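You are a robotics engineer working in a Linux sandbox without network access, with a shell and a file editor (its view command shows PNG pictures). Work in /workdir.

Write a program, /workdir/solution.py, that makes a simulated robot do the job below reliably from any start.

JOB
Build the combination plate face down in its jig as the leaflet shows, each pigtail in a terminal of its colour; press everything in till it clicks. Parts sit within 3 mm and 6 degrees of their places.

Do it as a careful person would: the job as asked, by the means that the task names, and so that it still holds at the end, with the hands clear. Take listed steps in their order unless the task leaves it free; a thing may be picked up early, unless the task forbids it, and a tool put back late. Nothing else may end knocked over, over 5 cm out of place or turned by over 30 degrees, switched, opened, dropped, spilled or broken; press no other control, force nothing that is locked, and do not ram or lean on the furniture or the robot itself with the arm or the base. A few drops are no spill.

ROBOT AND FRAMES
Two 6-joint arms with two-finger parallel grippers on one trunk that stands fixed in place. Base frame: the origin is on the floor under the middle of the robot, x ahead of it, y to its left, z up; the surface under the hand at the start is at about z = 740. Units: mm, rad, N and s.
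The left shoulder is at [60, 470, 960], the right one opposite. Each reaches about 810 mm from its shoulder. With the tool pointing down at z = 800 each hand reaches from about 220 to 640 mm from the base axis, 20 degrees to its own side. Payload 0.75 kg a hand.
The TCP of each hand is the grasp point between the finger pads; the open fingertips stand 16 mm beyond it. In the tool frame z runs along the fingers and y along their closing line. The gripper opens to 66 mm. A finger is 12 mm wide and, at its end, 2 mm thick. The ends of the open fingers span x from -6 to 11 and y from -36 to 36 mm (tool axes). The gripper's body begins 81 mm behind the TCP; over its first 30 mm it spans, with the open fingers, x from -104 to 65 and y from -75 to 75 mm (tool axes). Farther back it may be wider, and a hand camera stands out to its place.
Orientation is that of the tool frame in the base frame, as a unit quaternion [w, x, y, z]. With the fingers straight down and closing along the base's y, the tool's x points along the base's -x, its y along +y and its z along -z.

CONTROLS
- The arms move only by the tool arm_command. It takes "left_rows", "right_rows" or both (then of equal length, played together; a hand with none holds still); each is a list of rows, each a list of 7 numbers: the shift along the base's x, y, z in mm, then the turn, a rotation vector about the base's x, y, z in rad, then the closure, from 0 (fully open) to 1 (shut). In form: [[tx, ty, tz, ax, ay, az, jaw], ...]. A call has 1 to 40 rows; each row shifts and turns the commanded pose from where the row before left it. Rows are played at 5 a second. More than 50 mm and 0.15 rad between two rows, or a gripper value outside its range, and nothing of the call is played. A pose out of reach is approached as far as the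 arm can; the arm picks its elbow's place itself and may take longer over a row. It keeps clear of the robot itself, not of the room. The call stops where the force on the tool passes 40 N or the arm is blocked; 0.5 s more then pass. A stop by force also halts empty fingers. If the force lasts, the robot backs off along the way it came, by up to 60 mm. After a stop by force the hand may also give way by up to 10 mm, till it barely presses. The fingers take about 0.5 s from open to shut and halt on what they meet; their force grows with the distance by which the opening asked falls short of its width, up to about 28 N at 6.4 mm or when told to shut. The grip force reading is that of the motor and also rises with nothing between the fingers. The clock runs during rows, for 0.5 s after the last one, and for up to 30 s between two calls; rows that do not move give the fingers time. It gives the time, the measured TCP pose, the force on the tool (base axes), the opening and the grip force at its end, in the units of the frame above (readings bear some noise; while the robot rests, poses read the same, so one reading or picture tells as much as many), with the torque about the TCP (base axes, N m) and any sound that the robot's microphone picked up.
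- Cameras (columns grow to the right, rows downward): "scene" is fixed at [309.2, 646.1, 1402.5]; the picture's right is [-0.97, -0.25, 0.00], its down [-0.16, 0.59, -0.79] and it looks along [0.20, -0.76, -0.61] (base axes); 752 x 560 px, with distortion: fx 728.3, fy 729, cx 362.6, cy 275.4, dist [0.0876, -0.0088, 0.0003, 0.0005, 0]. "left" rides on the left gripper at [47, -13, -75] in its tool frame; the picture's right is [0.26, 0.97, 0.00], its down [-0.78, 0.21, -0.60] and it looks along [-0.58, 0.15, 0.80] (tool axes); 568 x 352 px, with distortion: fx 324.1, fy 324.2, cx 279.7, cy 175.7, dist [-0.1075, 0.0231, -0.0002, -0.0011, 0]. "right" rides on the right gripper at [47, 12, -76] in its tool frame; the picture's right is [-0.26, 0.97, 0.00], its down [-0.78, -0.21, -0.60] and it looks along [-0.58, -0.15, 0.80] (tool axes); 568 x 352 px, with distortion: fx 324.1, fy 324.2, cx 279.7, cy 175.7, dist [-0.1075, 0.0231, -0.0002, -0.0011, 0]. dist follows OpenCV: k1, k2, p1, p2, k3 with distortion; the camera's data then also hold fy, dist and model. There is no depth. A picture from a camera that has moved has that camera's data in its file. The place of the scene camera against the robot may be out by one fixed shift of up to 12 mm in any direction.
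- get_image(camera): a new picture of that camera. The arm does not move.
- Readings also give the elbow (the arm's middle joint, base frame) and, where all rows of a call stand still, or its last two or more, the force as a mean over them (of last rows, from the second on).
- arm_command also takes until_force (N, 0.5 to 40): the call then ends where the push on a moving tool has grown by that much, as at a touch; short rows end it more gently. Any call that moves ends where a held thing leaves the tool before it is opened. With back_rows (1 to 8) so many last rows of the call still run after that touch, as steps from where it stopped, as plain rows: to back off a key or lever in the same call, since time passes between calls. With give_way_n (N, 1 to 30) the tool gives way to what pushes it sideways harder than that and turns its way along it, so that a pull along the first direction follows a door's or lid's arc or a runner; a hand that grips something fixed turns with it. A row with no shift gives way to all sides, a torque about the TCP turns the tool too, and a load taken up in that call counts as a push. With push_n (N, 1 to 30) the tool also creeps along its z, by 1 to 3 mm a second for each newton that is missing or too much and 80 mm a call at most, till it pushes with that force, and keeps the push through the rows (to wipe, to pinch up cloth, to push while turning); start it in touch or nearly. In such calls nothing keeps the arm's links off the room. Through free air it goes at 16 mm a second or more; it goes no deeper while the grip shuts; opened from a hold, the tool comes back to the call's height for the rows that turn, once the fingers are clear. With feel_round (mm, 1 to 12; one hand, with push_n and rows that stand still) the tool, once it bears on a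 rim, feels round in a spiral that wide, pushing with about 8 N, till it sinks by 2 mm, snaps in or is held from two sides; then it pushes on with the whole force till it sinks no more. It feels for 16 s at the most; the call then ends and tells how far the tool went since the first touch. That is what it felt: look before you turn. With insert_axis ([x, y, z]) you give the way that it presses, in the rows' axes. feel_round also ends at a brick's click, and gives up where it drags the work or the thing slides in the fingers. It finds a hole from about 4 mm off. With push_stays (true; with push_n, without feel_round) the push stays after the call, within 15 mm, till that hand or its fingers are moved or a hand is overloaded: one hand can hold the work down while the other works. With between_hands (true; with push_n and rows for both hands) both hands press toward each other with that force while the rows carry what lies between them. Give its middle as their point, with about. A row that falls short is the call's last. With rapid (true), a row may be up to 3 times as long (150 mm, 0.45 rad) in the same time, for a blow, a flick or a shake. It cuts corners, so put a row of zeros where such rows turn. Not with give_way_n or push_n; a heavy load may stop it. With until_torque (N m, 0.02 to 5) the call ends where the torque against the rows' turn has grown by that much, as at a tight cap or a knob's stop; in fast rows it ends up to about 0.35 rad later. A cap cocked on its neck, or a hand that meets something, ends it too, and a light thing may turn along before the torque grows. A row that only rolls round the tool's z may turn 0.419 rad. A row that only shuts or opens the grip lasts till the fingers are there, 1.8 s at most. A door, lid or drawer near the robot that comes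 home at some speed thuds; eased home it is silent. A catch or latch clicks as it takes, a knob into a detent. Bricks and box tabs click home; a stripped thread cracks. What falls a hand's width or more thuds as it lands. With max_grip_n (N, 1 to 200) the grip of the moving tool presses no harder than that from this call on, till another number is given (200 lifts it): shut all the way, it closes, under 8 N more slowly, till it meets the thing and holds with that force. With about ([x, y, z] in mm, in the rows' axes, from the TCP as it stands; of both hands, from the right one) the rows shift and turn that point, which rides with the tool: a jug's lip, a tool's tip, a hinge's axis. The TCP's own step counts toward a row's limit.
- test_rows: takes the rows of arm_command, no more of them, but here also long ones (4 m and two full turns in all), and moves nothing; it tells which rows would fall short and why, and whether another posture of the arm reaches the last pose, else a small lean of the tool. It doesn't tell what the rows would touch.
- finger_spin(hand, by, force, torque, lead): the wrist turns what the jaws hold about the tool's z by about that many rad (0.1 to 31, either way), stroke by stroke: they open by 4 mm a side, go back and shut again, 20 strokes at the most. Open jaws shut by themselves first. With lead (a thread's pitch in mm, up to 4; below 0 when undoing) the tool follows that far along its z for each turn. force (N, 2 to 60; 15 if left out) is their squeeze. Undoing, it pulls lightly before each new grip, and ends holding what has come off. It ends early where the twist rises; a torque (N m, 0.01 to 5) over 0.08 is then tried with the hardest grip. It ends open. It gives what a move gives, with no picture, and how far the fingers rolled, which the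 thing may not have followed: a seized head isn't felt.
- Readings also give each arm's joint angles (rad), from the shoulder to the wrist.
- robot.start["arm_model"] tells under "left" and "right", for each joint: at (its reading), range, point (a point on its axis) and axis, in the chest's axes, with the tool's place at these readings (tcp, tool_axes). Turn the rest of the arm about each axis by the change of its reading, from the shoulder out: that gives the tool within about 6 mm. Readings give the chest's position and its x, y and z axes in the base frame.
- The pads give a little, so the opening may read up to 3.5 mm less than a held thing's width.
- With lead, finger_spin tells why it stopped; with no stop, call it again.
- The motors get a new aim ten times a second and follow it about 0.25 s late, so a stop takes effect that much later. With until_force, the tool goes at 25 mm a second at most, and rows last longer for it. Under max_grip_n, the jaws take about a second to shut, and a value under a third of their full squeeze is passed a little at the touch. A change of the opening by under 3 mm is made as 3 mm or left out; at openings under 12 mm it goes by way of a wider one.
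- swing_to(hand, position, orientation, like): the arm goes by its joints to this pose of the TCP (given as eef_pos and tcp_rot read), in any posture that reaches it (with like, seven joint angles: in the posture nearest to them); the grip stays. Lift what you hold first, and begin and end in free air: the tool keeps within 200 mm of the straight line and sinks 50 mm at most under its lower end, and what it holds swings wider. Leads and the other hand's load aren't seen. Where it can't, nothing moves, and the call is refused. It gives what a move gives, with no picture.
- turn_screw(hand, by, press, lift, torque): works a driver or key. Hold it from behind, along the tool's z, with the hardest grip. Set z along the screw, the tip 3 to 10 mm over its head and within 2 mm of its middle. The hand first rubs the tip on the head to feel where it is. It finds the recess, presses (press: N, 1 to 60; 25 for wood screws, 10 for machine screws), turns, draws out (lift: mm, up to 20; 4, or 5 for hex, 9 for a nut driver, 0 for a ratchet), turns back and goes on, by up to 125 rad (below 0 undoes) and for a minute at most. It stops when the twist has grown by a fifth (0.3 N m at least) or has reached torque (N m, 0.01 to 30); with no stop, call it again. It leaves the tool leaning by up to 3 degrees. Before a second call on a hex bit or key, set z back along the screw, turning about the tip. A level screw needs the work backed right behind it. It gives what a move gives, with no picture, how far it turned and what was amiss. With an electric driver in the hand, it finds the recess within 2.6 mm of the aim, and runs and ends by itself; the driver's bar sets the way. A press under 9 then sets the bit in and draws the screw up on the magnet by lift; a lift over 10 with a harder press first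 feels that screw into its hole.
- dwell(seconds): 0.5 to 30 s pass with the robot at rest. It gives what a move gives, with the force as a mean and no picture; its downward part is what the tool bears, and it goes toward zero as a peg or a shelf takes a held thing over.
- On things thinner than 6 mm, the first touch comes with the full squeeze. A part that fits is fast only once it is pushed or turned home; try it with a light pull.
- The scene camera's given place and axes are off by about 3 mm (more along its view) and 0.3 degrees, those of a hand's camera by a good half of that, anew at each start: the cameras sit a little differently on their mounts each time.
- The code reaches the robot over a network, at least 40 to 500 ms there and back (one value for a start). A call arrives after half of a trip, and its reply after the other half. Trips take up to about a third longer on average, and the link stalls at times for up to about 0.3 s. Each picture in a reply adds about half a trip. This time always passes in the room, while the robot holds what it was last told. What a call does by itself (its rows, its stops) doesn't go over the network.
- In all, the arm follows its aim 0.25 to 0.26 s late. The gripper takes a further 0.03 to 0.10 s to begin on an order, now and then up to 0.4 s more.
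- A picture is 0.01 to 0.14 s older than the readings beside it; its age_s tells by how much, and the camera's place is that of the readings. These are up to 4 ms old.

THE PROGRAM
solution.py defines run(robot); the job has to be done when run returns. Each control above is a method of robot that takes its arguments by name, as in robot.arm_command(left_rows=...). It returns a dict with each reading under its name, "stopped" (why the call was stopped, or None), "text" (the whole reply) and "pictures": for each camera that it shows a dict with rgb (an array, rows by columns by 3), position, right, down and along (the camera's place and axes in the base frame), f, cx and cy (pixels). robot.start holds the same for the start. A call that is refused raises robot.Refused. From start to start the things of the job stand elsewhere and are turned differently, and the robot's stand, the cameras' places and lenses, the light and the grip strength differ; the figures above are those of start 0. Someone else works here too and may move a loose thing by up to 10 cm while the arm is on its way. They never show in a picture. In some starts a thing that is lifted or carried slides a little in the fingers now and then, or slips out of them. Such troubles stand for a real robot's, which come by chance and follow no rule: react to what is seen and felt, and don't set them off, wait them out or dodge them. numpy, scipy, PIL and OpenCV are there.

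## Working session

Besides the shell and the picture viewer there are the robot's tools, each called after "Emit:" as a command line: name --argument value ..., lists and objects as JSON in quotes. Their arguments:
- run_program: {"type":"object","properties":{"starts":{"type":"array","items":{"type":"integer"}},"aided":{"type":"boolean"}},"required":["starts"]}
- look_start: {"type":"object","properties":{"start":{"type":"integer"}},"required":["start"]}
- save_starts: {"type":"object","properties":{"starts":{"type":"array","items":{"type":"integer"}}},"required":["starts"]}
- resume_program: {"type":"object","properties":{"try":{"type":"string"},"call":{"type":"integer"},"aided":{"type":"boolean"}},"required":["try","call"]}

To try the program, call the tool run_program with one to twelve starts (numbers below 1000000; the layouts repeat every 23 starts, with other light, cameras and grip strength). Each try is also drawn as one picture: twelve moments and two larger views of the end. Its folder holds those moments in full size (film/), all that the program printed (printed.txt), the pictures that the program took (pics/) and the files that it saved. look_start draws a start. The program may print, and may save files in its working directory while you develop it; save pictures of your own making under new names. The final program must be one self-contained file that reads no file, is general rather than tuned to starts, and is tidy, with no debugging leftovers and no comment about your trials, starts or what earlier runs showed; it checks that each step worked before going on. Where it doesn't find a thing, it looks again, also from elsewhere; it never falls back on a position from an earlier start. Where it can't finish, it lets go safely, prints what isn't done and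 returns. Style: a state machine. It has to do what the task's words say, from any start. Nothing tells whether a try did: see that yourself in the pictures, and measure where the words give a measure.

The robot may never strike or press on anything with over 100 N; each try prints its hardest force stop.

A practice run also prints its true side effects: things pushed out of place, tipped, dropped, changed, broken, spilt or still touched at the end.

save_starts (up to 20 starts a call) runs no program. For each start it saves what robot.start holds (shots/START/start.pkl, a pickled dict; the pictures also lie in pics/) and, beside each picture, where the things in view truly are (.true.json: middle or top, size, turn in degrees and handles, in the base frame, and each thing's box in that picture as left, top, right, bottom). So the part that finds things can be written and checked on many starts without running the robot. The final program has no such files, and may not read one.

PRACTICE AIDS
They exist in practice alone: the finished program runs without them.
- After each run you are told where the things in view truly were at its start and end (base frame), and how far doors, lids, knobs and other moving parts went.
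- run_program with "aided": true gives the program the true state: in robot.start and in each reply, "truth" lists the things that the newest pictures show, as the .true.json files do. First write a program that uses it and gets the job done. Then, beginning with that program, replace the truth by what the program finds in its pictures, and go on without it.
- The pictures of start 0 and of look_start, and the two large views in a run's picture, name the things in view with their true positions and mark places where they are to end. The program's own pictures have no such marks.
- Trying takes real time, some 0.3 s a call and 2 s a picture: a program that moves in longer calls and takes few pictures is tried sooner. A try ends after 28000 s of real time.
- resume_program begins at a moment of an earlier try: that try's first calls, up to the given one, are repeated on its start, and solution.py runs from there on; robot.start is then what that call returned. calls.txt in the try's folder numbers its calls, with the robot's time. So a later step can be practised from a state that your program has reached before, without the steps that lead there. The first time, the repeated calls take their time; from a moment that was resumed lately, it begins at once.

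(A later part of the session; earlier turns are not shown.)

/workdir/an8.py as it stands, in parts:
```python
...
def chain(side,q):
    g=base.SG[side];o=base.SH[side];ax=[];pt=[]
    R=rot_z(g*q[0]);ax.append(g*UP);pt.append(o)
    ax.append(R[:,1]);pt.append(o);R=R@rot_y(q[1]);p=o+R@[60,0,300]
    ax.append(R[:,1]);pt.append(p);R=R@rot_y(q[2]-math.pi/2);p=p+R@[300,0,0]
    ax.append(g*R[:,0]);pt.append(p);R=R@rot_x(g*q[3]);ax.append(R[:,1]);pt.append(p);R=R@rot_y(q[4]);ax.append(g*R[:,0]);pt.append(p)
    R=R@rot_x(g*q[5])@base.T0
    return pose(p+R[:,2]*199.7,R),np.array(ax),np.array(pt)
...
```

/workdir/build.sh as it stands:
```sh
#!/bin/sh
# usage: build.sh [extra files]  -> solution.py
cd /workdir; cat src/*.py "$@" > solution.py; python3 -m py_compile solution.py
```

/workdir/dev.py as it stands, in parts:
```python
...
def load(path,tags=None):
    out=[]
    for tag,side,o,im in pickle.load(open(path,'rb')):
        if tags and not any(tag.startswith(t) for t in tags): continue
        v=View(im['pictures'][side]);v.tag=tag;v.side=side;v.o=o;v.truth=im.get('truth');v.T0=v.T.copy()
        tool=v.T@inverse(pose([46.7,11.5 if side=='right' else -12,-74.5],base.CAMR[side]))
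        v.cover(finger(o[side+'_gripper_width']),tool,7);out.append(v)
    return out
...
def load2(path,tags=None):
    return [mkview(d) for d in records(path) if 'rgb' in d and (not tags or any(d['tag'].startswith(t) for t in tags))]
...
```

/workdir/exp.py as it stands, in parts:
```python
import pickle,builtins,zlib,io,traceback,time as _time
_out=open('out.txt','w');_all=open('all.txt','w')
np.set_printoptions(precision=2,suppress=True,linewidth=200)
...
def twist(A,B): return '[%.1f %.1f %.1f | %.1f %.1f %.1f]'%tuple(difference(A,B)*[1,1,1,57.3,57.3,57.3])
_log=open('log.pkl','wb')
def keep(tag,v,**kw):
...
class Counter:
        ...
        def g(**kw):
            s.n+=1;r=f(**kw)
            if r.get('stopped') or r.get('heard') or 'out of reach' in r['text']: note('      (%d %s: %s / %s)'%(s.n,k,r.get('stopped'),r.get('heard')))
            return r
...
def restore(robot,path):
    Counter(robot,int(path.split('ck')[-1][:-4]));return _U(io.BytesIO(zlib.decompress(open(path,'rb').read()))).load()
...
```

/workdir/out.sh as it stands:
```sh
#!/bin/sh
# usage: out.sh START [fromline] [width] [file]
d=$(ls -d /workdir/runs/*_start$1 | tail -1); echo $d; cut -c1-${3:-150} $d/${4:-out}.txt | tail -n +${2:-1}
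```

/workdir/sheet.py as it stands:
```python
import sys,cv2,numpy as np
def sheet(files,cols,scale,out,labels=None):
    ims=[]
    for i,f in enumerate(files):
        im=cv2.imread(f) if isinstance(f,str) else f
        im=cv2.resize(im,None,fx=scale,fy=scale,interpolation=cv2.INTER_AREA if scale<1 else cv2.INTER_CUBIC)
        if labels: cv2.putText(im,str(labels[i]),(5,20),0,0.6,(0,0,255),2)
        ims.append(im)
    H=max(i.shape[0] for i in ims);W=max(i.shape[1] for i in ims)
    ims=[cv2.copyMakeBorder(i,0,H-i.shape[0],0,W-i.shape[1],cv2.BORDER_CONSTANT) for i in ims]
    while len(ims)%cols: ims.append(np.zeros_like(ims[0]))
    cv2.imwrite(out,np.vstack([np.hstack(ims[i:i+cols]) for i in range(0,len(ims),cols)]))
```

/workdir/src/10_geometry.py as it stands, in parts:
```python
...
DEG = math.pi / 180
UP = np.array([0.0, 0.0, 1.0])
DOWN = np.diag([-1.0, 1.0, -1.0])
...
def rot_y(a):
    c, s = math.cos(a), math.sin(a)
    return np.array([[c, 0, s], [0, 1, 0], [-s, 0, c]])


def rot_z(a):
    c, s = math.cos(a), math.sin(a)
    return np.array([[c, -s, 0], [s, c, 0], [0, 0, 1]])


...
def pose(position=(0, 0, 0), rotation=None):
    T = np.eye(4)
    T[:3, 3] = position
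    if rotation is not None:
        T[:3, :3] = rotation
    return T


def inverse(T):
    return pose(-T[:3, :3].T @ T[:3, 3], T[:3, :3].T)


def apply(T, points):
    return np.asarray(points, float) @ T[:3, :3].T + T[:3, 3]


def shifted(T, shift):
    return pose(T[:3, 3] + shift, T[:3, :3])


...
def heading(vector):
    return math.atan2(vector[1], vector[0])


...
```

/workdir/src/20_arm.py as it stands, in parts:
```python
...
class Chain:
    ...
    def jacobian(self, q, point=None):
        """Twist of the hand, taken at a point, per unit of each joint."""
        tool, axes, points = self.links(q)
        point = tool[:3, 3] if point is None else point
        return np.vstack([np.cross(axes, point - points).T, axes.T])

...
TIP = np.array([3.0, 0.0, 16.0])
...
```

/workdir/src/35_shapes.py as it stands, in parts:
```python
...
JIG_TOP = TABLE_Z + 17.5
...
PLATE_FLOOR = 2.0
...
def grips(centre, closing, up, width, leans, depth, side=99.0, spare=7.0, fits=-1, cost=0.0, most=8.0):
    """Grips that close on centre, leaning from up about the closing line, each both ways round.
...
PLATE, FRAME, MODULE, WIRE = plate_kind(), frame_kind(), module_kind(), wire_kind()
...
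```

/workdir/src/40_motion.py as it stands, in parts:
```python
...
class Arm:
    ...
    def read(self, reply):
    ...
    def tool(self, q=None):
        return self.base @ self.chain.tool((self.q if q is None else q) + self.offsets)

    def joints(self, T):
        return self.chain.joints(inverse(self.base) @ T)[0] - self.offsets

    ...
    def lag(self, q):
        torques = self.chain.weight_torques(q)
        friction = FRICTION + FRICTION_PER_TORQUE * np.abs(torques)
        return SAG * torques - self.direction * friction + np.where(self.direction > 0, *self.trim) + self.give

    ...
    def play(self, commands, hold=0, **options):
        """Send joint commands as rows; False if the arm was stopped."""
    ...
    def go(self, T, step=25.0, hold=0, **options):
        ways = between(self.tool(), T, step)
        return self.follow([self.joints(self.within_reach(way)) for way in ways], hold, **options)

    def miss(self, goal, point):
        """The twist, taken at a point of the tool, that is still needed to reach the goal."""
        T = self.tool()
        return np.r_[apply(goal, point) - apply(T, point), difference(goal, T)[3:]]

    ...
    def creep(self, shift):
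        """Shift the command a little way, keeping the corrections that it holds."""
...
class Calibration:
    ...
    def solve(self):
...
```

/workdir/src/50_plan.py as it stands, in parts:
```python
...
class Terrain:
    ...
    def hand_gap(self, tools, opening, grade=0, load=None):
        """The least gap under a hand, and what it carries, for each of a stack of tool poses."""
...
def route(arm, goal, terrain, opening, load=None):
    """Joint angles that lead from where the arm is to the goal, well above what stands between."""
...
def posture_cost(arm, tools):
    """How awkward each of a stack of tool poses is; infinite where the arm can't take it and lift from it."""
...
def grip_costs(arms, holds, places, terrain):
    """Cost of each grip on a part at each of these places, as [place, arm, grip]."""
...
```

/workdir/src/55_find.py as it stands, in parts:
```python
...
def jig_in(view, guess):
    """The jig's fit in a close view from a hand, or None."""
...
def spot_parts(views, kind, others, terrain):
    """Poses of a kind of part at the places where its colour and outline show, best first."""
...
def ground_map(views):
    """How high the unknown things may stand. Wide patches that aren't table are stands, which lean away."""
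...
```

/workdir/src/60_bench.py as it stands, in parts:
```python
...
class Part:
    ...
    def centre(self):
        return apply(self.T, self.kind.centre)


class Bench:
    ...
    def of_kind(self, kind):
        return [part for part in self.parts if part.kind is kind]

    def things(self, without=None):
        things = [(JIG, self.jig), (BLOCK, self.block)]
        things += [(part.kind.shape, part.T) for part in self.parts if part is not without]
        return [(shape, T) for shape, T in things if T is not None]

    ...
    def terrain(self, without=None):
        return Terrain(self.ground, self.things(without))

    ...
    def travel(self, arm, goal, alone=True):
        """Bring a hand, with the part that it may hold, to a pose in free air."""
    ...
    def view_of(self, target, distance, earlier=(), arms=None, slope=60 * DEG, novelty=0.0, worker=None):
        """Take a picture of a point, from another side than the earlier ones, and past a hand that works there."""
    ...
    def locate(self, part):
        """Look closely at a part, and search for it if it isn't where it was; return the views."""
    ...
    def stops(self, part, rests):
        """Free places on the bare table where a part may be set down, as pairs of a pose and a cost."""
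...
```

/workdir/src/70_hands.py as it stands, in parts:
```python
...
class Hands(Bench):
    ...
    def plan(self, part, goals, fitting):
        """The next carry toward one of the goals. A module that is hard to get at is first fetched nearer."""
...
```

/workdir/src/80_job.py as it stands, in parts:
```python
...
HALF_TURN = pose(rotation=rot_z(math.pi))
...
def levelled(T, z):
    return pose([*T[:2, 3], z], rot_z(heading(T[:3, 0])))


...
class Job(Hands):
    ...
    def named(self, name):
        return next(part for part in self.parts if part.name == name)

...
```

```bash
cd /workdir; for n in 0 9 12; do ./out.sh $n; done
```

```text
/workdir/runs/034_start0
[0] Step: look round
jig [484.81 -29.69 757.5 ] [(8, array([-0.8, -0.4,  0.1,  2.1,  1.9,  0.2])), (12, array([ 0.3,  0.1, -0. , -0.7,  1.2, -2.4]))]
[78] Step: stand modules
  locate module 0.68 n386 [ 305.3 -206.5  751.8] moved [0.3 0.7 0.5 | 0.2 -0.4 0.4]
  move right cost 3.5 width 40 own 0.0 lean [41, 50] True [310.  92. 740.]
  hover 0.72 n186 [0.1 0.5 -0.6 | -0.7 -0.6 0.1]
  take miss 0.6 left 0.2 [-0.3 -0.5 0.2 | -0.3 -0.1 0.2]
    width 39.6 of 40
  set down left -0.1
  locate module 0.68 n405 [309.3  92.2 757.6] moved [-1.0 0.6 0.7 | 0.8 1.0 0.7]
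  locate module 0.56 n409 [ 618.3 -107.9  750.7] moved [-0.2 -0.5 -0.2 | -1.7 0.3 -0.0]
  move right cost 12.2 width 34.0 own 0.3 lean [35, 35] False [ 357. -178.  751.]
  hover 0.69 n180 [1.1 0.1 0.4 | 1.2 -0.5 -0.1]
  take miss 0.4 left -0.0 [-0.6 0.0 -0.1 | 0.0 -0.2 -0.1]
    width 33.3 of 34.0
  set down left 0.4
  locate module 0.76 n406 [ 372.2 -168.4  751.9] moved [-0.6 0.7 0.7 | 0.4 -0.3 0.2]
  move right cost 3.7 width 40 own 0.0 lean [34, 55] True [ 372. -170.  740.]
  hover 0.84 n181 [-0.2 -0.2 -0.1 | -2.9 3.3 -0.1]
  take miss 0.8 left -0.7 [-0.2 -0.6 -0.7 | -0.1 -0.0 0.0]
    width 39.6 of 40
  set down left 0.5
  locate module 0.79 n344 [ 372.1 -168.9  758.2] moved [-0.1 0.2 0.7 | -1.3 -0.2 1.4]
  locate module 0.66 n399 [623.2 -34.4 751.9] moved [-0.8 -0.1 0.7 | 0.2 0.3 -0.3]
  move right cost 5.4 width 45 own 0.3 lean [41, 40] True [300. 167. 751.]
  hover 0.56 n246 [0.3 -0.1 -0.6 | 0.6 -0.5 0.4]
  take miss 0.2 left -1.4 [-1.3 -0.2 -1.4 | -0.1 -0.3 -0.1]
    width 44.1 of 45
  set down left 0.3
  locate module 0.70 n422 [299.  189.8 751.5] moved [-0.1 4.9 0.7 | -0.1 0.5 3.5]
  move left cost 4.7 width 40 own 0.0 lean [40, 50] True [300. 184. 740.]
  hover 0.77 n212 [0.4 -0.1 -0.4 | 0.6 -0.3 -0.1]
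  take miss 0.5 left 0.6 [0.7 -0.3 0.6 | -0.3 0.5 0.4]
    width 39.6 of 40
  set down left 0.3
  locate module 0.58 n419 [300.  183.6 757.9] moved [-0.1 0.2 0.6 | -0.1 -0.2 -0.6]
[260] Step: lay plate
  locate plate 0.82 n1102 [307.4 -52.  744.8] moved [0.1 -0.7 -0.4 | -0.3 -1.5 0.1]
  sits plate 178.7 -17.0 154.3
  sits plate 178.7 -17.0 25.7
  move right cost 0.3 width 2.2 own 0.0 lean [5, 5] True [485. -30. 758.]
  hover 0.83 n252 [0.1 0.8 -0.1 | 0.1 -0.1 -0.1]
  take miss 0.3 left 0.1 [-0.3 -0.1 0.1 | 0.2 -0.2 0.1]
    width 1.5 of 2.2
  held 0.74 n597 [-0.5 -0.9 -0.9 | 0.6 1.3 0.0] dist 220
  held 0.73 n563 [0.3 -0.5 0.4 | -0.2 0.1 -0.0] dist 230
  enter miss 0.3 [0.1 0.3 15.4 | -0.1 -0.2 0.1]
  entered left 3.6 [2.7 0.4 3.6 | 0.2 -0.8 -0.2] 13.0
  locate plate 0.85 n1221 [485.  -29.9 763.1] moved [-2.4 -0.6 -2.4 | -0.3 0.8 -0.0]
  sits plate 0.3 1.2 0.2
[312] Step: lay frame
  locate frame 0.62 n2015 [553.5 167.6 761.8] moved [-0.1 0.3 0.3 | 0.3 0.4 -0.1]
  sits frame 209.1 -5.6 140.8
  sits frame 209.1 -5.6 39.2
  move left cost 2.2 width 53 own 0.0 lean [25, 25] True [485. -30. 760.]
  hover 0.67 n1035 [0.0 -0.2 0.4 | -0.3 0.1 -0.0]
  take miss 0.5 left -0.1 [-0.2 0.4 -0.0 | -0.1 0.0 -0.1]
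    width 51.9 of 53
  held 0.64 n1419 [-0.4 0.7 -0.9 | 0.2 -0.3 0.2] dist 169
  held 0.57 n1448 [0.4 -0.1 1.2 | -0.1 -0.3 -0.0] dist 179
[346] Trouble: the frame has turned too far in the hand
[349] Step: lay frame
  locate frame 0.58 n1934 [484.9 -29.9 770.9] moved [-0.2 0.4 -8.0 | -0.1 -0.5 -0.3]
  sits frame 0.1 3.5 0.6
  sits frame 0.1 3.5 179.8
  move right cost 1.1 width 53 own 0.0 lean [15, 15] True [485. -30. 760.]
  hover 0.55 n731 [0.1 -0.4 -0.5 | 0.4 0.4 -0.1]
  take miss 0.4 left -1.7 [0.8 1.1 -1.7 | 0.1 -0.2 0.3]
    width 51.9 of 53
  held 0.63 n1118 [-0.4 -0.6 0.7 | -0.3 -0.0 0.2] dist 277
  held 0.57 n1132 [0.8 0.5 0.7 | 0.1 -0.5 -0.1] dist 292
  enter miss 0.6 [0.5 0.2 12.0 | 0.1 -0.2 -0.1]
  entered left 3.3 [0.6 1.2 3.3 | 0.6 -0.6 -0.2] 5.8
  locate frame 0.59 n2055 [485.3 -29.7 770.5] moved [-0.3 -1.0 -0.2 | -0.8 0.2 0.2]
  sits frame 0.4 3.1 0.5
[404] Trouble: the frame does not lie flat in the plate
[405] Step: lay frame
  locate frame 0.55 n2003 [485.3 -29.6 770.8] moved [-0.0 0.1 0.2 | 0.1 -0.0 0.1]
  sits frame 0.4 3.4 0.4
  sits frame 0.4 3.4 179.9
  move right cost 1.2 width 53 own 0.0 lean [15, 15] True [485. -30. 760.]
  hover 0.53 n746 [0.3 -0.6 -0.2 | 0.4 0.1 -0.1]
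  take miss 0.8 left -1.4 [-1.4 0.8 -1.4 | -0.1 -0.1 0.2]
    width 51.9 of 53
  held 0.59 n1123 [-0.5 -0.5 -0.2 | -0.4 0.1 -0.2] dist 277
  held 0.59 n1135 [0.5 0.3 1.1 | 0.2 -0.3 -0.0] dist 291
  enter miss 0.6 [0.6 -0.1 12.7 | -0.0 -0.2 -0.2]
  entered left 7.9 [3.0 1.3 7.9 | 0.5 -0.8 -0.3] 7.0
  locate frame 0.57 n1919 [487.7 -30.2 772.4] moved [0.6 -1.5 -2.8 | -0.7 -5.2 1.2]
  sits frame 3.5 5.1 6.1
[462] Trouble: the frame does not lie flat in the plate
[463] Step: lay frame
  locate frame 0.55 n1959 [487.5 -30.1 772.4] moved [-0.3 0.1 -0.0 | 0.1 0.3 0.1]
  sits frame 3.2 5.1 5.8
  sits frame 3.2 5.1 179.0
  move right cost 1.1 width 53 own 0.0 lean [16, 15] True [485. -30. 760.]
  hover 0.62 n693 [0.1 -0.7 -0.2 | -0.3 -0.1 -0.4]
  take miss 2.0 left 0.5 [1.1 -0.2 0.5 | 0.3 -0.5 0.1]
    width 51.9 of 53
  held 0.62 n1167 [-0.6 0.5 -0.8 | -0.4 0.8 0.1] dist 277
  held 0.57 n1157 [0.3 0.2 0.6 | 0.3 -0.3 -0.1] dist 289
  enter miss 0.2 [-0.2 0.2 12.3 | 0.2 -0.3 -0.2]
  entered left 2.5 [0.9 2.0 2.5 | 0.4 -0.3 -0.0] 11.7
  locate frame 0.54 n1883 [484.5 -29.7 770.1] moved [-1.4 -1.8 0.2 | -0.6 -0.1 0.1]
  sits frame 0.6 2.7 0.5
[516] Trouble: the frame does not lie flat in the plate
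[517] Step: lay frame
  locate frame 0.54 n1890 [484.4 -29.5 770.9] moved [-0.1 0.2 0.8 | 0.2 0.1 0.2]
  sits frame 0.7 3.5 0.5
  sits frame 0.7 3.5 179.7
  move right cost 1.2 width 53 own 0.0 lean [15, 15] True [485. -30. 760.]
  hover 0.55 n715 [0.1 -0.4 -0.3 | 0.2 0.3 -0.1]
  take miss 0.4 left -0.2 [-0.2 -0.3 -0.2 | 0.0 -0.1 -0.1]
    width 51.9 of 53
  held 0.63 n1163 [0.0 0.4 -0.3 | -0.4 -0.1 0.1] dist 277
  held 0.57 n1147 [-0.1 0.5 0.1 | 0.1 -0.2 -0.1] dist 294
  enter miss 0.5 [0.2 0.5 11.6 | -0.1 0.4 0.2]
  entered left 2.7 [0.7 0.4 2.7 | 0.3 -0.3 0.1] 6.2
  locate frame 0.52 n2059 [485.1 -29.3 770.7] moved [-0.4 0.2 0.6 | -0.9 -1.0 -0.2]
  sits frame 0.6 3.3 1.4
[575] Trouble: the frame does not lie flat in the plate
[576] Step: lay frame
  locate frame 0.58 n2024 [485.5 -28.7 770.7] moved [0.2 0.7 -0.0 | 0.4 1.1 0.2]
  sits frame 1.3 3.3 0.3
  sits frame 1.3 3.3 179.9
  move right cost 1.2 width 53 own 0.0 lean [15, 15] True [485. -30. 760.]
  hover 0.60 n764 [0.7 -0.1 -0.2 | 0.2 -0.1 0.0]
  take miss 0.7 left -0.2 [0.2 0.5 -0.3 | 0.2 -0.1 0.1]
    width 51.9 of 53
  held 0.60 n1158 [-1.2 -1.2 -3.0 | -0.7 0.5 -0.1] dist 277
  held 0.60 n1145 [1.0 0.4 3.1 | 0.3 -0.3 -0.1] dist 292
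  enter miss 0.4 [0.3 0.2 14.3 | 0.2 -0.1 0.0]
  entered left 2.6 [1.1 2.9 2.6 | 0.6 -0.5 0.3] 6.8
  locate frame 0.56 n1962 [485.3 -29.4 770.6] moved [-0.8 -2.3 0.6 | -0.6 0.1 -0.1]
  sits frame 0.6 3.2 0.5
[629] Trouble: the frame does not lie flat in the plate
/workdir/runs/034_start9
[0] Step: look round
jig [489.28  67.85 757.5 ] [(7, array([-0. , -0. ,  0.2, -0.5,  0.3,  1.5])), (11, array([ 0.1, -0. , -0.2,  0.6, -0.1,  0.8]))]
[78] Step: stand modules
  locate module 0.83 n423 [323.3  70.  751.7] moved [0.4 -0.1 0.2 | 0.5 0.1 -0.1]
  move right cost 3.4 width 40 own 0.0 lean [40, 50] True [310.  46. 740.]
  hover 0.88 n203 [-0.3 -0.2 -0.7 | -1.2 -0.2 0.2]
  take miss 0.7 left -0.6 [0.7 0.4 -0.6 | 0.0 0.2 0.1]
    width 39.4 of 40
  set down left 0.5
  locate module 0.75 n397 [310.   46.4 757.7] moved [0.4 0.1 0.2 | 0.7 0.1 0.5]
  locate module 0.75 n420 [348.  -58.6 751.5] moved [1.0 0.5 -0.0 | 0.3 -0.8 0.1]
  move right cost 5.1 width 40 own 1.5 lean [34, 55] True [354. -26. 740.]
  hover 0.88 n204 [0.1 -0.3 -0.4 | 0.0 -0.3 0.0]
  take miss 0.3 left 0.2 [1.7 0.1 0.2 | 0.2 -0.0 0.0]
    width 39.1 of 40
  set down left 2.6
  locate module 0.75 n401 [355.4 -24.5 758.2] moved [-0.3 0.7 -1.3 | -0.2 0.1 -0.6]
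  locate module 0.73 n433 [397.2  92.8 751.2] moved [-0.0 0.0 -0.1 | -0.3 -0.1 0.1]
  move left cost 10.6 width 34.0 own 0.3 lean [1, 0] False [292. 107. 751.]
  hover 0.62 n190 [-0.2 -0.2 0.8 | 0.9 0.5 0.2]
  take miss 0.5 left -1.9 [-1.2 0.6 -1.9 | 0.2 0.0 -0.3]
    width 33.3 of 34.0
  set down left -1.0
  locate module 0.66 n400 [299.2 121.5 751.1] moved [-0.7 0.4 1.1 | 1.5 -0.8 0.2]
  move left cost 3.9 width 40 own 0.0 lean [39, 50] True [ 300. -108.  740.]
  hover 0.81 n186 [-0.7 0.2 0.2 | -0.9 1.4 -0.4]
  take miss 0.6 left -2.3 [-1.3 0.6 -2.3 | -0.4 0.0 0.3]
    width 39.4 of 40
  set down left 1.1
  locate module 0.64 n380 [ 302.  -106.5  757.3] moved [1.6 2.9 -0.8 | 1.0 0.3 -0.4]
[229] Step: lay plate
  locate plate 0.89 n1162 [377.6 194.5 753.1] moved [-0.1 -1.3 0.0 | 3.8 -1.5 0.1]
  sits plate 169.2 -8.7 69.0
  sits plate 169.2 -8.7 112.3
  move left cost 0.1 width 2.2 own 0.0 lean [12, 0] True [489.  68. 757.]
  hover 0.83 n456 [-0.1 -0.1 -0.5 | 0.9 -0.7 0.1]
  take miss 0.6 left 0.5 [-0.5 0.2 0.5 | -0.1 -0.2 -0.1]
    width 1.4 of 2.2
  held 0.85 n503 [-0.2 -0.8 -0.2 | 0.8 0.7 -0.2] dist 280
  held 0.82 n498 [-0.2 0.5 -0.1 | 0.2 0.2 0.0] dist 290
  enter miss 0.9 [0.8 -0.6 12.6 | 0.3 -0.0 0.1]
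  entered left 5.7 [1.9 -0.6 5.7 | -0.3 -0.6 0.2] 6.5
  locate plate 0.86 n1075 [489.3  68.4 762.8] moved [-1.9 1.2 -4.8 | 0.3 0.5 0.0]
  sits plate 0.6 0.9 0.3
[290] Step: lay frame
  locate frame 0.57 n1800 [597.8 314.5 760.1] moved [-0.6 0.2 0.2 | 0.6 -0.1 0.0]
  sits frame 267.7 -7.2 44.2
  sits frame 267.7 -7.2 137.1
  move left cost 1.0 width 53 own 0.0 lean [14, 5] True [489.  68. 760.]
  hover 0.59 n770 [-0.3 0.1 0.4 | -0.0 0.0 -0.1]
  take miss 0.8 left 0.2 [-0.2 -0.4 0.2 | 0.0 -0.4 0.0]
    width 51.7 of 53
  held 0.60 n1163 [-0.1 0.1 -0.5 | 0.9 -0.2 0.2] dist 278
  held 0.55 n1159 [0.1 -0.8 0.6 | -0.4 -0.1 -0.1] dist 291
  enter miss 0.1 [-0.1 -0.1 11.2 | -0.1 0.2 0.0]
  entered left 5.7 [1.8 -2.9 5.7 | -0.8 -0.4 0.1] 15.5
  locate frame 0.51 n1913 [489.8  67.6 769.8] moved [-1.1 2.1 -3.3 | 0.8 -0.6 -0.4]
  sits frame 1.1 2.4 1.1
/workdir/runs/034_start12
[0] Step: look round
jig [540.55 -24.45 757.44] [(8, array([ 0.5, -0.2, -0.2,  0.2, -1.5, -0.1])), (10, array([ 0.2,  0.2,  0.2, -2.4,  1. , -2.3]))]
[79] Step: stand modules
  locate module 0.69 n390 [ 314.9 -249.9  751.4] moved [1.0 0.3 0.5 | 0.6 -0.6 -1.0]
  move right cost 2.8 width 40 own 0.0 lean [43, 45] True [390. -24. 740.]
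  hover 0.83 n190 [-0.0 -0.4 -0.2 | 1.0 1.5 0.2]
  take miss 0.5 left -0.8 [0.4 0.8 -0.8 | 0.3 -0.1 -0.3]
    width 39.6 of 40
  set down left 0.2
  locate module 0.69 n409 [388.8 -23.5 757.2] moved [-1.9 -0.0 -0.0 | -0.5 -0.3 0.3]
  locate module 0.82 n419 [ 625.9 -336.5  752.3] moved [0.4 0.5 0.7 | 0.5 0.4 -0.0]
  move right cost 4.8 width 40 own 1.5 lean [39, 50] True [ 406. -122.  740.]
  hover 0.80 n202 [-0.8 0.3 0.1 | -0.1 0.5 0.6]
  take miss 0.5 left 0.4 [0.6 -0.8 0.4 | -0.0 -0.3 0.0]
    width 39.1 of 40
  set down left 0.9
  locate module 0.65 n379 [ 407.7 -123.2  757.4] moved [0.4 -1.3 -0.5 | 0.5 1.1 -0.6]
  locate module 0.79 n340 [ 686.2 -179.1  751.9] moved [-0.4 0.1 0.8 | 1.7 -0.3 0.4]
  move right cost 5.9 width 34.0 own 1.5 lean [31, 30] True [310.   9. 751.]
  hover 0.92 n160 [-0.2 0.0 0.6 | 0.9 0.1 0.1]
  take miss 0.6 left -1.2 [-0.0 0.2 -1.2 | -0.1 0.1 -0.2]
    width 33.1 of 34.0
  set down left 0.3
  locate module 0.69 n388 [314.4  26.7 750.9] moved [-4.2 1.9 0.1 | -1.2 0.1 0.2]
  move left cost 3.5 width 40 own 0.0 lean [46, 45] True [318.  24. 740.]
  hover 0.81 n200 [-0.0 0.6 0.3 | 0.8 -0.4 0.0]
  take miss 0.4 left 0.5 [-0.1 -0.2 0.6 | 0.2 0.2 -0.4]
    width 39.6 of 40
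  set down left -0.1
  locate module 0.35 n422 [313.1  21.  754.4] moved [10.4 5.8 14.7 | 44.9 -78.8 0.6]
  locate module 0.72 n401 [305.6  16.5 758.1] moved [0.4 0.7 1.0 | 1.4 -1.3 -0.1]
[243] Step: lay plate
  locate plate 0.86 n1202 [439.3 134.8 752.8] moved [0.2 0.1 0.8 | -0.1 0.2 0.2]
  sits plate 188.2 -9.0 58.6
  sits plate 188.2 -9.0 122.1
  move left cost 2.2 width 2.2 own 0.0 lean [22, 30] True [541. -24. 757.]
  hover 0.83 n283 [0.2 -0.2 -0.1 | -0.5 0.1 -0.1]
  take miss 0.5 left -0.4 [-0.7 0.7 -0.4 | -0.1 -0.1 0.1]
    width 1.4 of 2.2
  held 0.72 n620 [-0.5 2.4 -2.6 | 0.0 1.6 0.3] dist 170
  held 0.74 n597 [-0.4 -0.2 -4.2 | 0.9 3.9 1.3] dist 180
  enter miss 0.4 [0.3 -0.3 13.1 | 1.6 3.1 -1.3]
  entered left 0.5 [-0.2 -0.2 0.5 | 1.4 3.1 -1.1] 1.6
  locate plate 0.81 n1092 [540.5 -24.7 762.8] moved [0.1 -0.0 0.6 | -1.2 -2.5 0.7]
  sits plate 0.2 1.0 0.7
[296] Step: lay frame
  locate frame 0.53 n1834 [586.3 228.6 759.5] moved [-0.0 0.3 1.0 | 0.4 0.7 0.1]
  sits frame 256.0 -7.8 177.5
  sits frame 256.0 -7.8 10.7
[302] Trouble: no hand can take the frame where it has to go
[303] Step: lay frame
  locate frame 0.54 n2060 [586.3 228.4 759.4] moved [-0.0 -0.1 -0.1 | 0.0 -0.2 -0.0]
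  sits frame 255.8 -7.9 177.5
  sits frame 255.8 -7.9 10.7
[309] Trouble: no hand can take the frame where it has to go
[310] Step: lay frame
  locate frame 0.52 n2018 [586.3 228.4 759.4] moved [0.0 -0.1 0.0 | -0.2 0.0 -0.1]
  sits frame 255.8 -7.9 177.6
  sits frame 255.8 -7.9 10.8
[316] Trouble: no hand can take the frame where it has to go
[317] Step: lay frame
  locate frame 0.52 n2013 [586.4 228.3 759. ] moved [0.1 -0.0 -0.4 | -0.0 -0.0 0.0]
  sits frame 255.8 -8.3 177.6
  sits frame 255.8 -8.3 10.8
[323] Trouble: no hand can take the frame where it has to go
[324] Step: lay frame
  locate frame 0.52 n2019 [586.4 228.3 759.1] moved [-0.0 -0.1 0.2 | -0.0 0.1 -0.1]
  sits frame 255.7 -8.1 177.6
  sits frame 255.7 -8.1 10.8
[330] Trouble: no hand can take the frame where it has to go
[331] Step: lay frame
  locate frame 0.52 n2019 [586.4 228.4 759.4] moved [0.0 0.1 0.3 | 0.1 0.0 0.1]
  sits frame 255.8 -7.9 177.6
  sits frame 255.8 -7.9 10.7
[337] Trouble: no hand can take the frame where it has to go
```

```bash
cd /workdir && grep -A7 'enter miss' runs/034_start9/all.txt | cut -c1-90; grep -A7 'enter miss' runs/034_start0/all.txt | cut -c1-90 | head -28; ls runs/034_start12 | head -30; nproc; tail -3 runs/034_start9/calls.txt | cut -c1-200
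```

```text
  enter miss 0.9 [0.8 -0.6 12.6 | 0.3 -0.0 0.1]
      lower [-0.13  0.12 -9.01] 1.3
      lower [-0.39  0.11 -7.86] 1.8
      lower [-1.92  0.93 -7.36] 4.0
      lower [-1.87  0.59 -5.73] 6.5
  entered left 5.7 [1.9 -0.6 5.7 | -0.3 -0.6 0.2] 6.5
  locate plate 0.86 n1075 [489.3  68.4 762.8] moved [-1.9 1.2 -4.8 | 0.3 0.5 0.0]
  sits plate 0.6 0.9 0.3
--
  enter miss 0.1 [-0.1 -0.1 11.2 | -0.1 0.2 0.0]
      lower [-1.53  1.57 -9.22] 1.8
      lower [-2.18  1.76 -5.59] 3.1
      lower [-1.73  2.93 -4.71] 7.0
      lower [-1.83  2.89 -4.68] 15.5
  entered left 5.7 [1.8 -2.9 5.7 | -0.8 -0.4 0.1] 15.5
  locate frame 0.51 n1913 [489.8  67.6 769.8] moved [-1.1 2.1 -3.3 | 0.8 -0.6 -0.4]
  sits frame 1.1 2.4 1.1
  enter miss 0.3 [0.1 0.3 15.4 | -0.1 -0.2 0.1]
      lower [ -1.51  -1.36 -12.99] 1.9
      lower [-1.61 -1.53 -9.39] 2.4
      lower [-2.3  -0.83 -6.99] 4.0
      lower [-2.47 -0.38 -4.87] 5.5
      lower [-2.68 -0.38 -3.61] 13.0
  entered left 3.6 [2.7 0.4 3.6 | 0.2 -0.8 -0.2] 13.0
  locate plate 0.85 n1221 [485.  -29.9 763.1] moved [-2.4 -0.6 -2.4 | -0.3 0.8 -0.0]
--
  enter miss 0.6 [0.5 0.2 12.0 | 0.1 -0.2 -0.1]
      lower [-0.86 -0.84 -9.68] 2.3
      lower [ 0.03  0.11 -5.31] 3.0
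      lower [ 0.09 -0.26 -2.2 ] 4.6
      lower [ 0.09 -0.26 -2.2 ] 5.4
      lower [-0.62 -1.17 -2.32] 5.8
  entered left 3.3 [0.6 1.2 3.3 | 0.6 -0.6 -0.2] 5.8
  locate frame 0.59 n2055 [485.3 -29.7 770.5] moved [-0.3 -1.0 -0.2 | -0.8 0.2 0.2]
--
  enter miss 0.6 [0.6 -0.1 12.7 | -0.0 -0.2 -0.2]
      lower [-1.99 -0.67 -9.93] 1.8
      lower [-2.6  -1.21 -7.63] 2.4
      lower [-2.97 -1.26 -6.85] 7.0
  entered left 7.9 [3.0 1.3 7.9 | 0.5 -0.8 -0.3] 7.0
  locate frame 0.57 n1919 [487.7 -30.2 772.4] moved [0.6 -1.5 -2.8 | -0.7 -5.2 1.2]
  sits frame 3.5 5.1 6.1
[462] Trouble: the frame does not lie flat in the plate
--
  enter miss 0.2 [-0.2 0.2 12.3 | 0.2 -0.3 -0.2]
all.txt
calls.txt
ck0.pkl
ck243.pkl
ck296.pkl
ck303.pkl
ck310.pkl
ck317.pkl
ck324.pkl
ck331.pkl
ck79.pkl
film
film.png
log.pkl
out.txt
pics
printed.txt
solution.py
2
353 645.1 s get_image
354 650.6 s arm_command
355 651.5 s swing_to
```

```bash
cd /workdir && cat > dev2.py <<'EOF'
from dev import *
_n=note
exec(open('exp.py').read().replace("_out=open('out.txt','w');_all=open('all.txt','w')","_out=_all=None").replace("_log=open('log.pkl','wb')",""))
print=builtins.print
def note(*a,level=1): print(*a)
import dev;dev.note=note
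class Fake:
    start=None;Refused=Exception
def job(path): return restore(Fake,'/workdir/runs/'+path+'.pkl')[0]
EOF
cat > p1.py <<'EOF'
from dev2 import *
import cProfile,pstats,time
J=job('034_start12/ck303');f=J.named('frame');print(f.T)
t=time.time();ter=J.terrain(f);print('terrain',time.time()-t)
c=grip_costs(J.arms,FRAME.grips,[f.T],ter)[0];print(np.isfinite(c).sum(1))
tools=f.T@np.array([g.T for g in FRAME.grips])
for a in J.arms:
    pc=posture_cost(a,tools);k=np.argsort(pc)[:6]
    for i in k: g=FRAME.grips[i];print(a.side,pc[i].round(1),g.width,ter.hand_gap(tools[i],g.width).round(1),ter.hand_gap(tools[i],g.opening).round(1))
t=time.time();S=J.stops(f,FRAME.rests);print('stops',len(S),time.time()-t,[(T[:2,3],c) for T,c in S[::12]])
seat=levelled(J.jig,JIG_TOP+2);c=grip_costs(J.arms,FRAME.grips,[seat],ter)[0];print('seat',np.isfinite(c).sum(1),c.min(1))
J=job('034_start0/ck312');f=J.named('frame');seat=levelled(J.jig,JIG_TOP+2)
mv=J.plan(f,[(seat,0),(seat@HALF_TURN,0)],True);print(mv.arm.chain.joints(inverse(mv.arm.base)@mv.target@mv.grip.T))
EOF
python3 p1.py
```

```text
[[  1.    -0.05  -0.01 586.38]
 [  0.05   0.98   0.18 227.14]
 [ -0.    -0.18   0.98 751.71]
 [  0.     0.     0.     1.  ]]
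terrain 0.036635398864746094
[  0 110]
right inf 53 11.6 11.7
right inf 53 6.4 6.4
right inf 53 11.6 11.6
right inf 53 11.6 11.6
right inf 53 11.6 11.6
right inf 53 11.6 11.6
left 0.0 53 11.5 11.5
left 0.0 53 11.3 11.6
left 0.0 53 12.3 12.7
left 0.1 53 14.4 14.5
left 0.1 3.4 10.1 8.9
left 0.1 3.4 18.4 17.1
stops 36 0.05792355537414551 [(array([ 322., -232.]), np.float64(1.0928711232708266)), (array([ 436., -246.]), np.float64(1.2001319632500982)), (array([320., 236.]), np.float64(1.3647165429293868))]
seat [19  4] [0.33 0.97]
  move left cost 2.1 width 53 own 0.0 lean [25, 25] True [485. -30. 760.]
(array([0.76, 1.14, 0.67, 0.36, 1.05, 2.2 ]), np.float64(588.9727334912782))
```

```bash
cd /workdir && cat > p2.py <<'EOF'
from dev2 import *
import cProfile,pstats,time
def prof(name,f,n=7):
    p=cProfile.Profile();t=time.process_time();r=p.runcall(f);print('==',name,'%.1f s'%(time.process_time()-t))
    st=pstats.Stats(p).stats;print('   '+', '.join('%s %.1f'%(k[2][-22:],v[2]) for k,v in sorted(st.items(),key=lambda kv:-kv[1][2])[:n]));return r
if __name__=='__main__':
    print([(j['range']) for j in pickle.load(open('shots/0/start.pkl','rb'))['arm_model']['left']['joints']] if 'joints' in pickle.load(open('shots/0/start.pkl','rb'))['arm_model']['left'] else pickle.load(open('shots/0/start.pkl','rb'))['arm_model']['left'])
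    J=job('034_start12/ck303');f=J.named('frame');pl=J.named('plate')
    seats=[(levelled(pl.T, JIG_TOP + PLATE_FLOOR) @ t,0.) for t in J.frame_turns]
    print(np.isfinite(grip_costs(J.arms,FRAME.grips,[s for s,_ in seats],J.terrain(f))).sum(2),pl.T)
    try: prof('plan frame',lambda:J.plan(f,seats,True))
    except Exception as e: print(e)
    J=job('034_start0/ck78');m=sorted(J.of_kind(MODULE),key=lambda p:p.centre[0])[1]
    prof('plan module',lambda:J.plan(m,J.stops(m,MODULE.rests[:1]),False))
    V=load2('runs/034_start0/log.pkl',['survey']);
    prof('spot modules',lambda:spot_parts(V,MODULE,J.things()[:4],J.terrain()))
    prof('jig_in',lambda:jig_in(V[0],J.jig))
    prof('ground',lambda:ground_map(V))
    class Stop(Exception): pass
    def tr(*a,**k): pass
    J.travel=tr;L=load2('runs/034_start0/log.pkl',['locate'])
    for a in J.arms: a.look=lambda:L[0]
    L[0].q=L[0].d['q']
    prof('view_of',lambda:J.view_of(m.centre,170,[L[0]]))
    J.views_of=lambda *a,**k:L[4:6];prof('locate module',lambda:J.locate(m))
    J=job('034_start0/ck405');J.views_of=lambda *a,**k:L[-2:];prof('locate frame',lambda:J.locate(J.named('frame')))
    prof('route',lambda:route(J.arms[0],pose([500,-100,850],DOWN),J.terrain(),66))
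EOF
python3 p2.py 2>&1 | grep -v spot\ 0 | grep -v 'spot 1'
```

```text
{'at': [0.95504, 0.53878, 0.0, 0.90286, 0.0, 1.71514, 0.95278], 'range': [[-3.05433, 3.05433], [-1.81514, 1.22173], [0.0, 0.0], [0.03491, 3.10669], [-3.05433, 3.05433], [-1.8326, 2.19911], [-3.05433, 3.05433]], 'point': [[60.0, 470.0, -48.0], [60.0, 470.0, 0.0], [60.0, 470.0, 0.0], [178.4, 302.6, 227.0], [292.9, 140.7, 252.7], [350.2, 59.7, 265.6], [349.3, 61.0, 160.9]], 'axis': [[0.0, 0.0, -1.0], [0.8164, 0.5775, 0.0], [0.0, 0.0, 0.0], [0.8164, 0.5775, 0.0], [-0.5727, 0.8096, -0.1289], [0.8164, 0.5775, 0.0], [0.0087, -0.0124, 0.9999]], 'slides': [False, False, False, False, False, False, False], 'tcp': [348.6, 62.2, 65.9], 'tool_axes': [[-1.0, 0.0015, 0.0079], [0.0016, 0.9999, 0.0124], [-0.0079, 0.0124, -0.9999]]}
[[21  4]
 [21  4]] [[ -1.     0.01   0.01 540.45]
 [ -0.01  -1.    -0.   -24.67]
 [  0.01  -0.     1.   758.49]
 [  0.     0.     0.     1.  ]]
no hand can take the frame where it has to go
  move right cost 12.3 width 34.0 own 1.5 lean [25, 25] False [ 402. -203.  751.]
== plan module 4.6 s
   gap 2.1, hand_gap 1.1, _clip 0.7, joints 0.3, <dilate> 0.1, umpy.ndarray' objects> 0.1, 'numpy.ufunc' objects> 0.0
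== spot modules 17.0 s
   'numpy.ufunc' objects> 3.7, <remap> 1.7, contrast 1.7, best_shift 1.6, pixels 1.5, _clip 1.2, is_free 0.8
== jig_in 0.1 s
   'numpy.ufunc' objects> 0.0, <remap> 0.0, pixels 0.0, contrast 0.0, _clip 0.0, match 0.0, is_free 0.0
== ground 1.4 s
   pixels 0.4, 'numpy.ufunc' objects> 0.2, apply 0.1, _clip 0.1, table_tone 0.1, <remap> 0.1, umpy.ndarray' objects> 0.1
== view_of 0.1 s
   <dilate> 0.0, _add 0.0, viewpoints 0.0, in method numpy.array> 0.0, joints 0.0, rot_z 0.0, umpy.ndarray' objects> 0.0
  locate module 0.56 n409 [ 618.3 -107.9  750.7] moved [-0.2 -0.5 -0.2 | -1.7 0.3 -0.0]
== locate module 1.7 s
   'numpy.ufunc' objects> 0.4, contrast 0.2, best_shift 0.2, <remap> 0.1, _clip 0.1, hides 0.1, is_free 0.1
  locate frame 0.56 n1962 [485.3 -29.4 770.6] moved [-0.0 0.4 0.1 | 0.2 -0.0 0.2]
== locate frame 1.1 s
   'numpy.ufunc' objects> 0.4, iarray_umath.c_einsum> 0.1, <remap> 0.1, hides 0.1, contrast 0.1, _clip 0.0, pixels 0.0
== route 0.0 s
   <dilate> 0.0, _add 0.0, __init__ 0.0, 'numpy.ufunc' objects> 0.0, __getitem__ 0.0, joints 0.0, gap 0.0
```

```bash
cd /workdir; ls -l --time-style=full-iso solution.py runs/034_start*/{ck0.pkl,out.txt,film.png} | cut -c25-; ls runs/034_start0/pics | grep -c png; awk '{print $4}' runs/034_start0/calls.txt | sort | uniq -c; cat > p3.py <<'EOF'
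from dev2 import *
J=job('034_start12/ck303');f=J.named('frame');pl=J.named('plate');ter=J.terrain(f)
seats=[(levelled(pl.T, JIG_TOP + PLATE_FLOOR) @ t) for t in J.frame_turns]
c=grip_costs(J.arms,FRAME.grips,seats,ter)
print([(a,FRAME.grips[g].width,FRAME.grips[g].fits,c[0,a,g].round(1)) for a,g in zip(*np.nonzero(np.isfinite(c[0])))])
tools=seats[0]@np.array([g.T for g in FRAME.grips[:34]])
print(posture_cost(J.arms[0],tools).round(1));print(ter.hand_gap(tools,53).round(1));print(ter.hand_gap(tools,65).round(1))
EOF
python3 p3.py
```

```text
 1760055 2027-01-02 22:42:37.283995669 +0000 runs/034_start0/ck0.pkl
 1401709 1970-01-01 00:00:00.000000000 +0000 runs/034_start0/film.png
    6911 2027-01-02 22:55:29.567967020 +0000 runs/034_start0/out.txt
 1689193 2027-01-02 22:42:36.979995680 +0000 runs/034_start12/ck0.pkl
 1383588 1970-01-01 00:00:00.000000000 +0000 runs/034_start12/film.png
    3777 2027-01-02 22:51:06.439976781 +0000 runs/034_start12/out.txt
 1616197 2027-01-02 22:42:37.011995679 +0000 runs/034_start9/ck0.pkl
 1426575 1970-01-01 00:00:00.000000000 +0000 runs/034_start9/film.png
    3025 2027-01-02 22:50:34.815977954 +0000 runs/034_start9/out.txt
   84241 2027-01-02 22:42:07.579996771 +0000 solution.py
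109
    413 arm_command
    106 get_image
    113 swing_to
[(np.int64(0), 53, True, np.float64(1.9)), (np.int64(0), 53, True, np.float64(1.7)), (np.int64(0), 53, True, np.float64(1.7)), (np.int64(0), 53, True, np.float64(2.0)), (np.int64(0), 53, True, np.float64(1.9)), (np.int64(0), 53, True, np.float64(1.9)), (np.int64(0), 53, True, np.float64(1.7)), (np.int64(0), 53, True, np.float64(1.5)), (np.int64(0), 53, True, np.float64(1.6)), (np.int64(0), 3.4, False, np.float64(0.6)), (np.int64(0), 3.4, False, np.float64(0.5)), (np.int64(0), 3.4, False, np.float64(0.5)), (np.int64(0), 3.4, False, np.float64(0.3)), (np.int64(0), 3.4, False, np.float64(0.6)), (np.int64(0), 3.4, False, np.float64(0.4)), (np.int64(0), 3.4, False, np.float64(0.7)), (np.int64(0), 3.4, False, np.float64(0.6)), (np.int64(0), 3.4, False, np.float64(0.9)), (np.int64(0), 3.4, False, np.float64(0.9)), (np.int64(0), 3.4, False, np.float64(1.2)), (np.int64(0), 3.4, False, np.float64(1.1)), (np.int64(1), 3.4, False, np.float64(1.0)), (np.int64(1), 3.4, False, np.float64(1.0)), (np.int64(1), 3.4, False, np.float64(1.2)), (np.int64(1), 3.4, False, np.float64(1.1))]
[1.1 1.2 0.9 1.  0.9 0.9 inf inf inf inf inf inf inf inf inf inf inf inf inf inf inf inf inf inf inf inf inf inf inf inf inf inf inf inf]
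[  4.5 -37.    4.5 -21.5   4.5  -9.9   4.5  -3.    4.5   4.2   4.5   4.5   4.5   4.5   4.5   4.5   4.5   4.5   4.5   4.5   4.5   4.5   4.5   4.5   4.5   4.5   4.5   4.5   4.5   4.5   4.5   4.5   4.5
   4.5]
[  2.6 -37.    3.  -21.5   3.3  -9.9   3.5  -3.    3.7   3.3   3.9   3.5   4.    3.4   3.6   3.2   3.    3.    3.2   3.6   3.4   4.    3.5   3.9   3.2   3.7   2.9   3.5   2.6   3.2   2.2   2.9   1.7
   2.6]
```

```bash
cd /workdir && cat > e21.py <<'EOF'
def ls_step(a,miss,point,elbow):
    scale=np.array([0.15,0.15,0.3,0.01,0.01,0.01]);rel=np.diag(1/np.square([0.004,0.02,elbow,0.01,0.01,0.01]))
    J=a.chain.jacobian(a.q+a.offsets,apply(a.tool(),point))/scale[:,None]
    return np.linalg.solve(J.T@J+rel,J.T@(miss/scale))
def stepper(kind):
    def f(a,miss,point):
        if kind=='S1': return a.creep(np.r_[0.7*miss[:2],miss[2]])
        step=ls_step(a,miss*[.8,.8,1,.3,.3,.3],point,0.001);old=a.lag(a.q);moves=np.abs(step)>0.0007
        a.direction=np.where(moves,np.sign(step),a.direction)
        inc=a.command+old-a.lag(a.q)+step
        if kind=='S2': c=inc
        else:
            c=np.where(moves,a.q+step-a.lag(a.q),a.command);c[1]=inc[1]
        a.play([(a.command+c)/2,c] if kind!='S4' else [c],hold=1)
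    return f
def run(robot):
    B,_=restore(robot,'/workdir/runs/034_start0/ck312.pkl');rng=np.random.default_rng(1);R=[]
    try:
        for trial in range(8):
            a=B.arms[trial>=5]
            while True:
                p=B.jig[:3,3]+[rng.uniform(-30,50),rng.uniform(-20,60),45];R_=rot_z(heading(p-a.chain.shoulder)+rng.uniform(-.8,.8))@rot_y(-rng.uniform(0,35)*DEG)@DOWN@rot_z(rng.uniform(-2,2))
                g=pose(p-R_@TIP,R_)
                if posture_cost(a,g)<1.5 and B.terrain().hand_gap(g,66,1)>10: break
            B.travel(a,shifted(g,50*UP))
            for kind in ('S1','S2','S3'):
                a.go(shifted(g,45*UP),10);a.go(shifted(g,28*UP),5,hold=1);s=[]
                for k in range(7):
                    m=a.miss(g,TIP);m[2]=-4;q0,c0=a.q,a.command;stepper(kind)(a,m,TIP);e=a.miss(g,TIP);s.append(np.linalg.norm(e[:2]))
                    note('    ',kind,e[:3],'dq',((a.q-q0)*1e3).round(0),'dc',((a.command-c0)*1e3).round(0),'lag',((a.q-a.command-a.lag(a.q))*1e3).round(0),level=2)
                note(trial,a.side,kind,np.array(s).round(1),'z %.1f'%e[2],'rot %.1f'%(np.linalg.norm(e[3:])/DEG),a.q.round(2) if kind=='S1' else '')
    except Exception: note(traceback.format_exc())
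EOF
./build.sh exp.py e21.py
```

```text
(no output)
```

Emit:
resume_program --try "034_start0" --call 312

```text
start 0: the program ran to its end; ended at 924 s after 234 calls; force stops 0; side effects: none; picture: runs/035_start0/film.png
truly, at the start (base frame, mm): white face plate middle [313.0, -52.0, 744.0], turned 64.0 degrees; black module frame middle [558.0, 168.0, 761.0], turned -129.0 degrees; white socket module middle [311.0, -208.0, 751.0], turned 84.0 degrees; cream switch module middle [624.0, -107.0, 751.0], turned 88.0 degrees; grey bell push module middle [628.0, -34.0, 751.0], turned 68.0 degrees; blue pigtail middle [548.0, -168.0, 788.0], turned -90.0 degrees; green pigtail middle [549.0, -200.0, 788.0], turned -90.0 degrees; red pigtail middle [511.0, -167.0, 788.0], turned -90.0 degrees; black pigtail middle [548.0, -232.0, 788.0], turned -90.0 degrees; brown pigtail middle [511.0, -198.0, 788.0], turned -90.0 degrees; yellow pigtail middle [547.0, -264.0, 788.0], turned -90.0 degrees; white pigtail middle [512.0, -232.0, 788.0], turned -90.0 degrees; third blue terminal lever middle [443.0, -364.0, 776.0], turned to 60.0 degrees (shut 0.0, open 60.0); third orange terminal lever middle [460.0, -356.0, 776.0], turned to 60.0 degrees (shut 0.0, open 60.0); second blue terminal lever middle [452.0, -382.0, 776.0], turned to 60.0 degrees (shut 0.0, open 60.0); second orange terminal lever middle [469.0, -374.0, 776.0], turned to 60.0 degrees (shut 0.0, open 60.0)
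truly, at the end (base frame, mm): white face plate middle [490.0, -30.0, 762.0], turned -90.0 degrees; black module frame middle [558.0, 168.0, 761.0], turned -129.0 degrees; white socket module middle [314.0, 91.0, 757.0], turned -59.0 degrees; cream switch module middle [377.0, -170.0, 757.0], turned 122.0 degrees; grey bell push module middle [304.0, 184.0, 757.0], turned -60.0 degrees; blue pigtail middle [548.0, -168.0, 788.0], turned -90.0 degrees; red pigtail middle [511.0, -167.0, 788.0], turned -90.0 degrees; yellow pigtail middle [547.0, -264.0, 788.0], turned -90.0 degrees; second blue terminal lever middle [452.0, -382.0, 776.0], turned to 60.0 degrees (shut 0.0, open 60.0); third blue terminal lever middle [443.0, -364.0, 776.0], turned to 60.0 degrees (shut 0.0, open 60.0); first blue terminal lever middle [460.0, -399.0, 776.0], turned to 60.0 degrees (shut 0.0, open 60.0); second orange terminal lever middle [469.0, -374.0, 776.0], turned to 60.0 degrees (shut 0.0, open 60.0); third orange terminal lever middle [460.0, -356.0, 776.0], turned to 60.0 degrees (shut 0.0, open 60.0); first orange terminal lever middle [477.0, -392.0, 776.0], turned to 60.0 degrees (shut 0.0, open 60.0); lever-terminal switch middle [460.0, -378.0, 754.0], turned -65.0 degrees; combination plate leaflet middle [787.0, 6.0, 873.0], turned -90.0 degrees
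truly, parts that move: third blue terminal lever turns from 0 (shut) to 60 (open) degrees: 60 at the start, 60 to 60 on the way, 60 at the end; third orange terminal lever turns from 0 (shut) to 60 (open) degrees: 60 at the start, 60 to 60 on the way, 60 at the end; second blue terminal lever turns from 0 (shut) to 60 (open) degrees: 60 at the start, 60 to 60 on the way, 60 at the end; second orange terminal lever turns from 0 (shut) to 60 (open) degrees: 60 at the start, 60 to 60 on the way, 60 at the end; first blue terminal lever turns from 0 (shut) to 60 (open) degrees: 60 at the start, 60 to 60 on the way, 60 at the end; first orange terminal lever turns from 0 (shut) to 60 (open) degrees: 60 at the start, 60 to 60 on the way, 60 at the end
```

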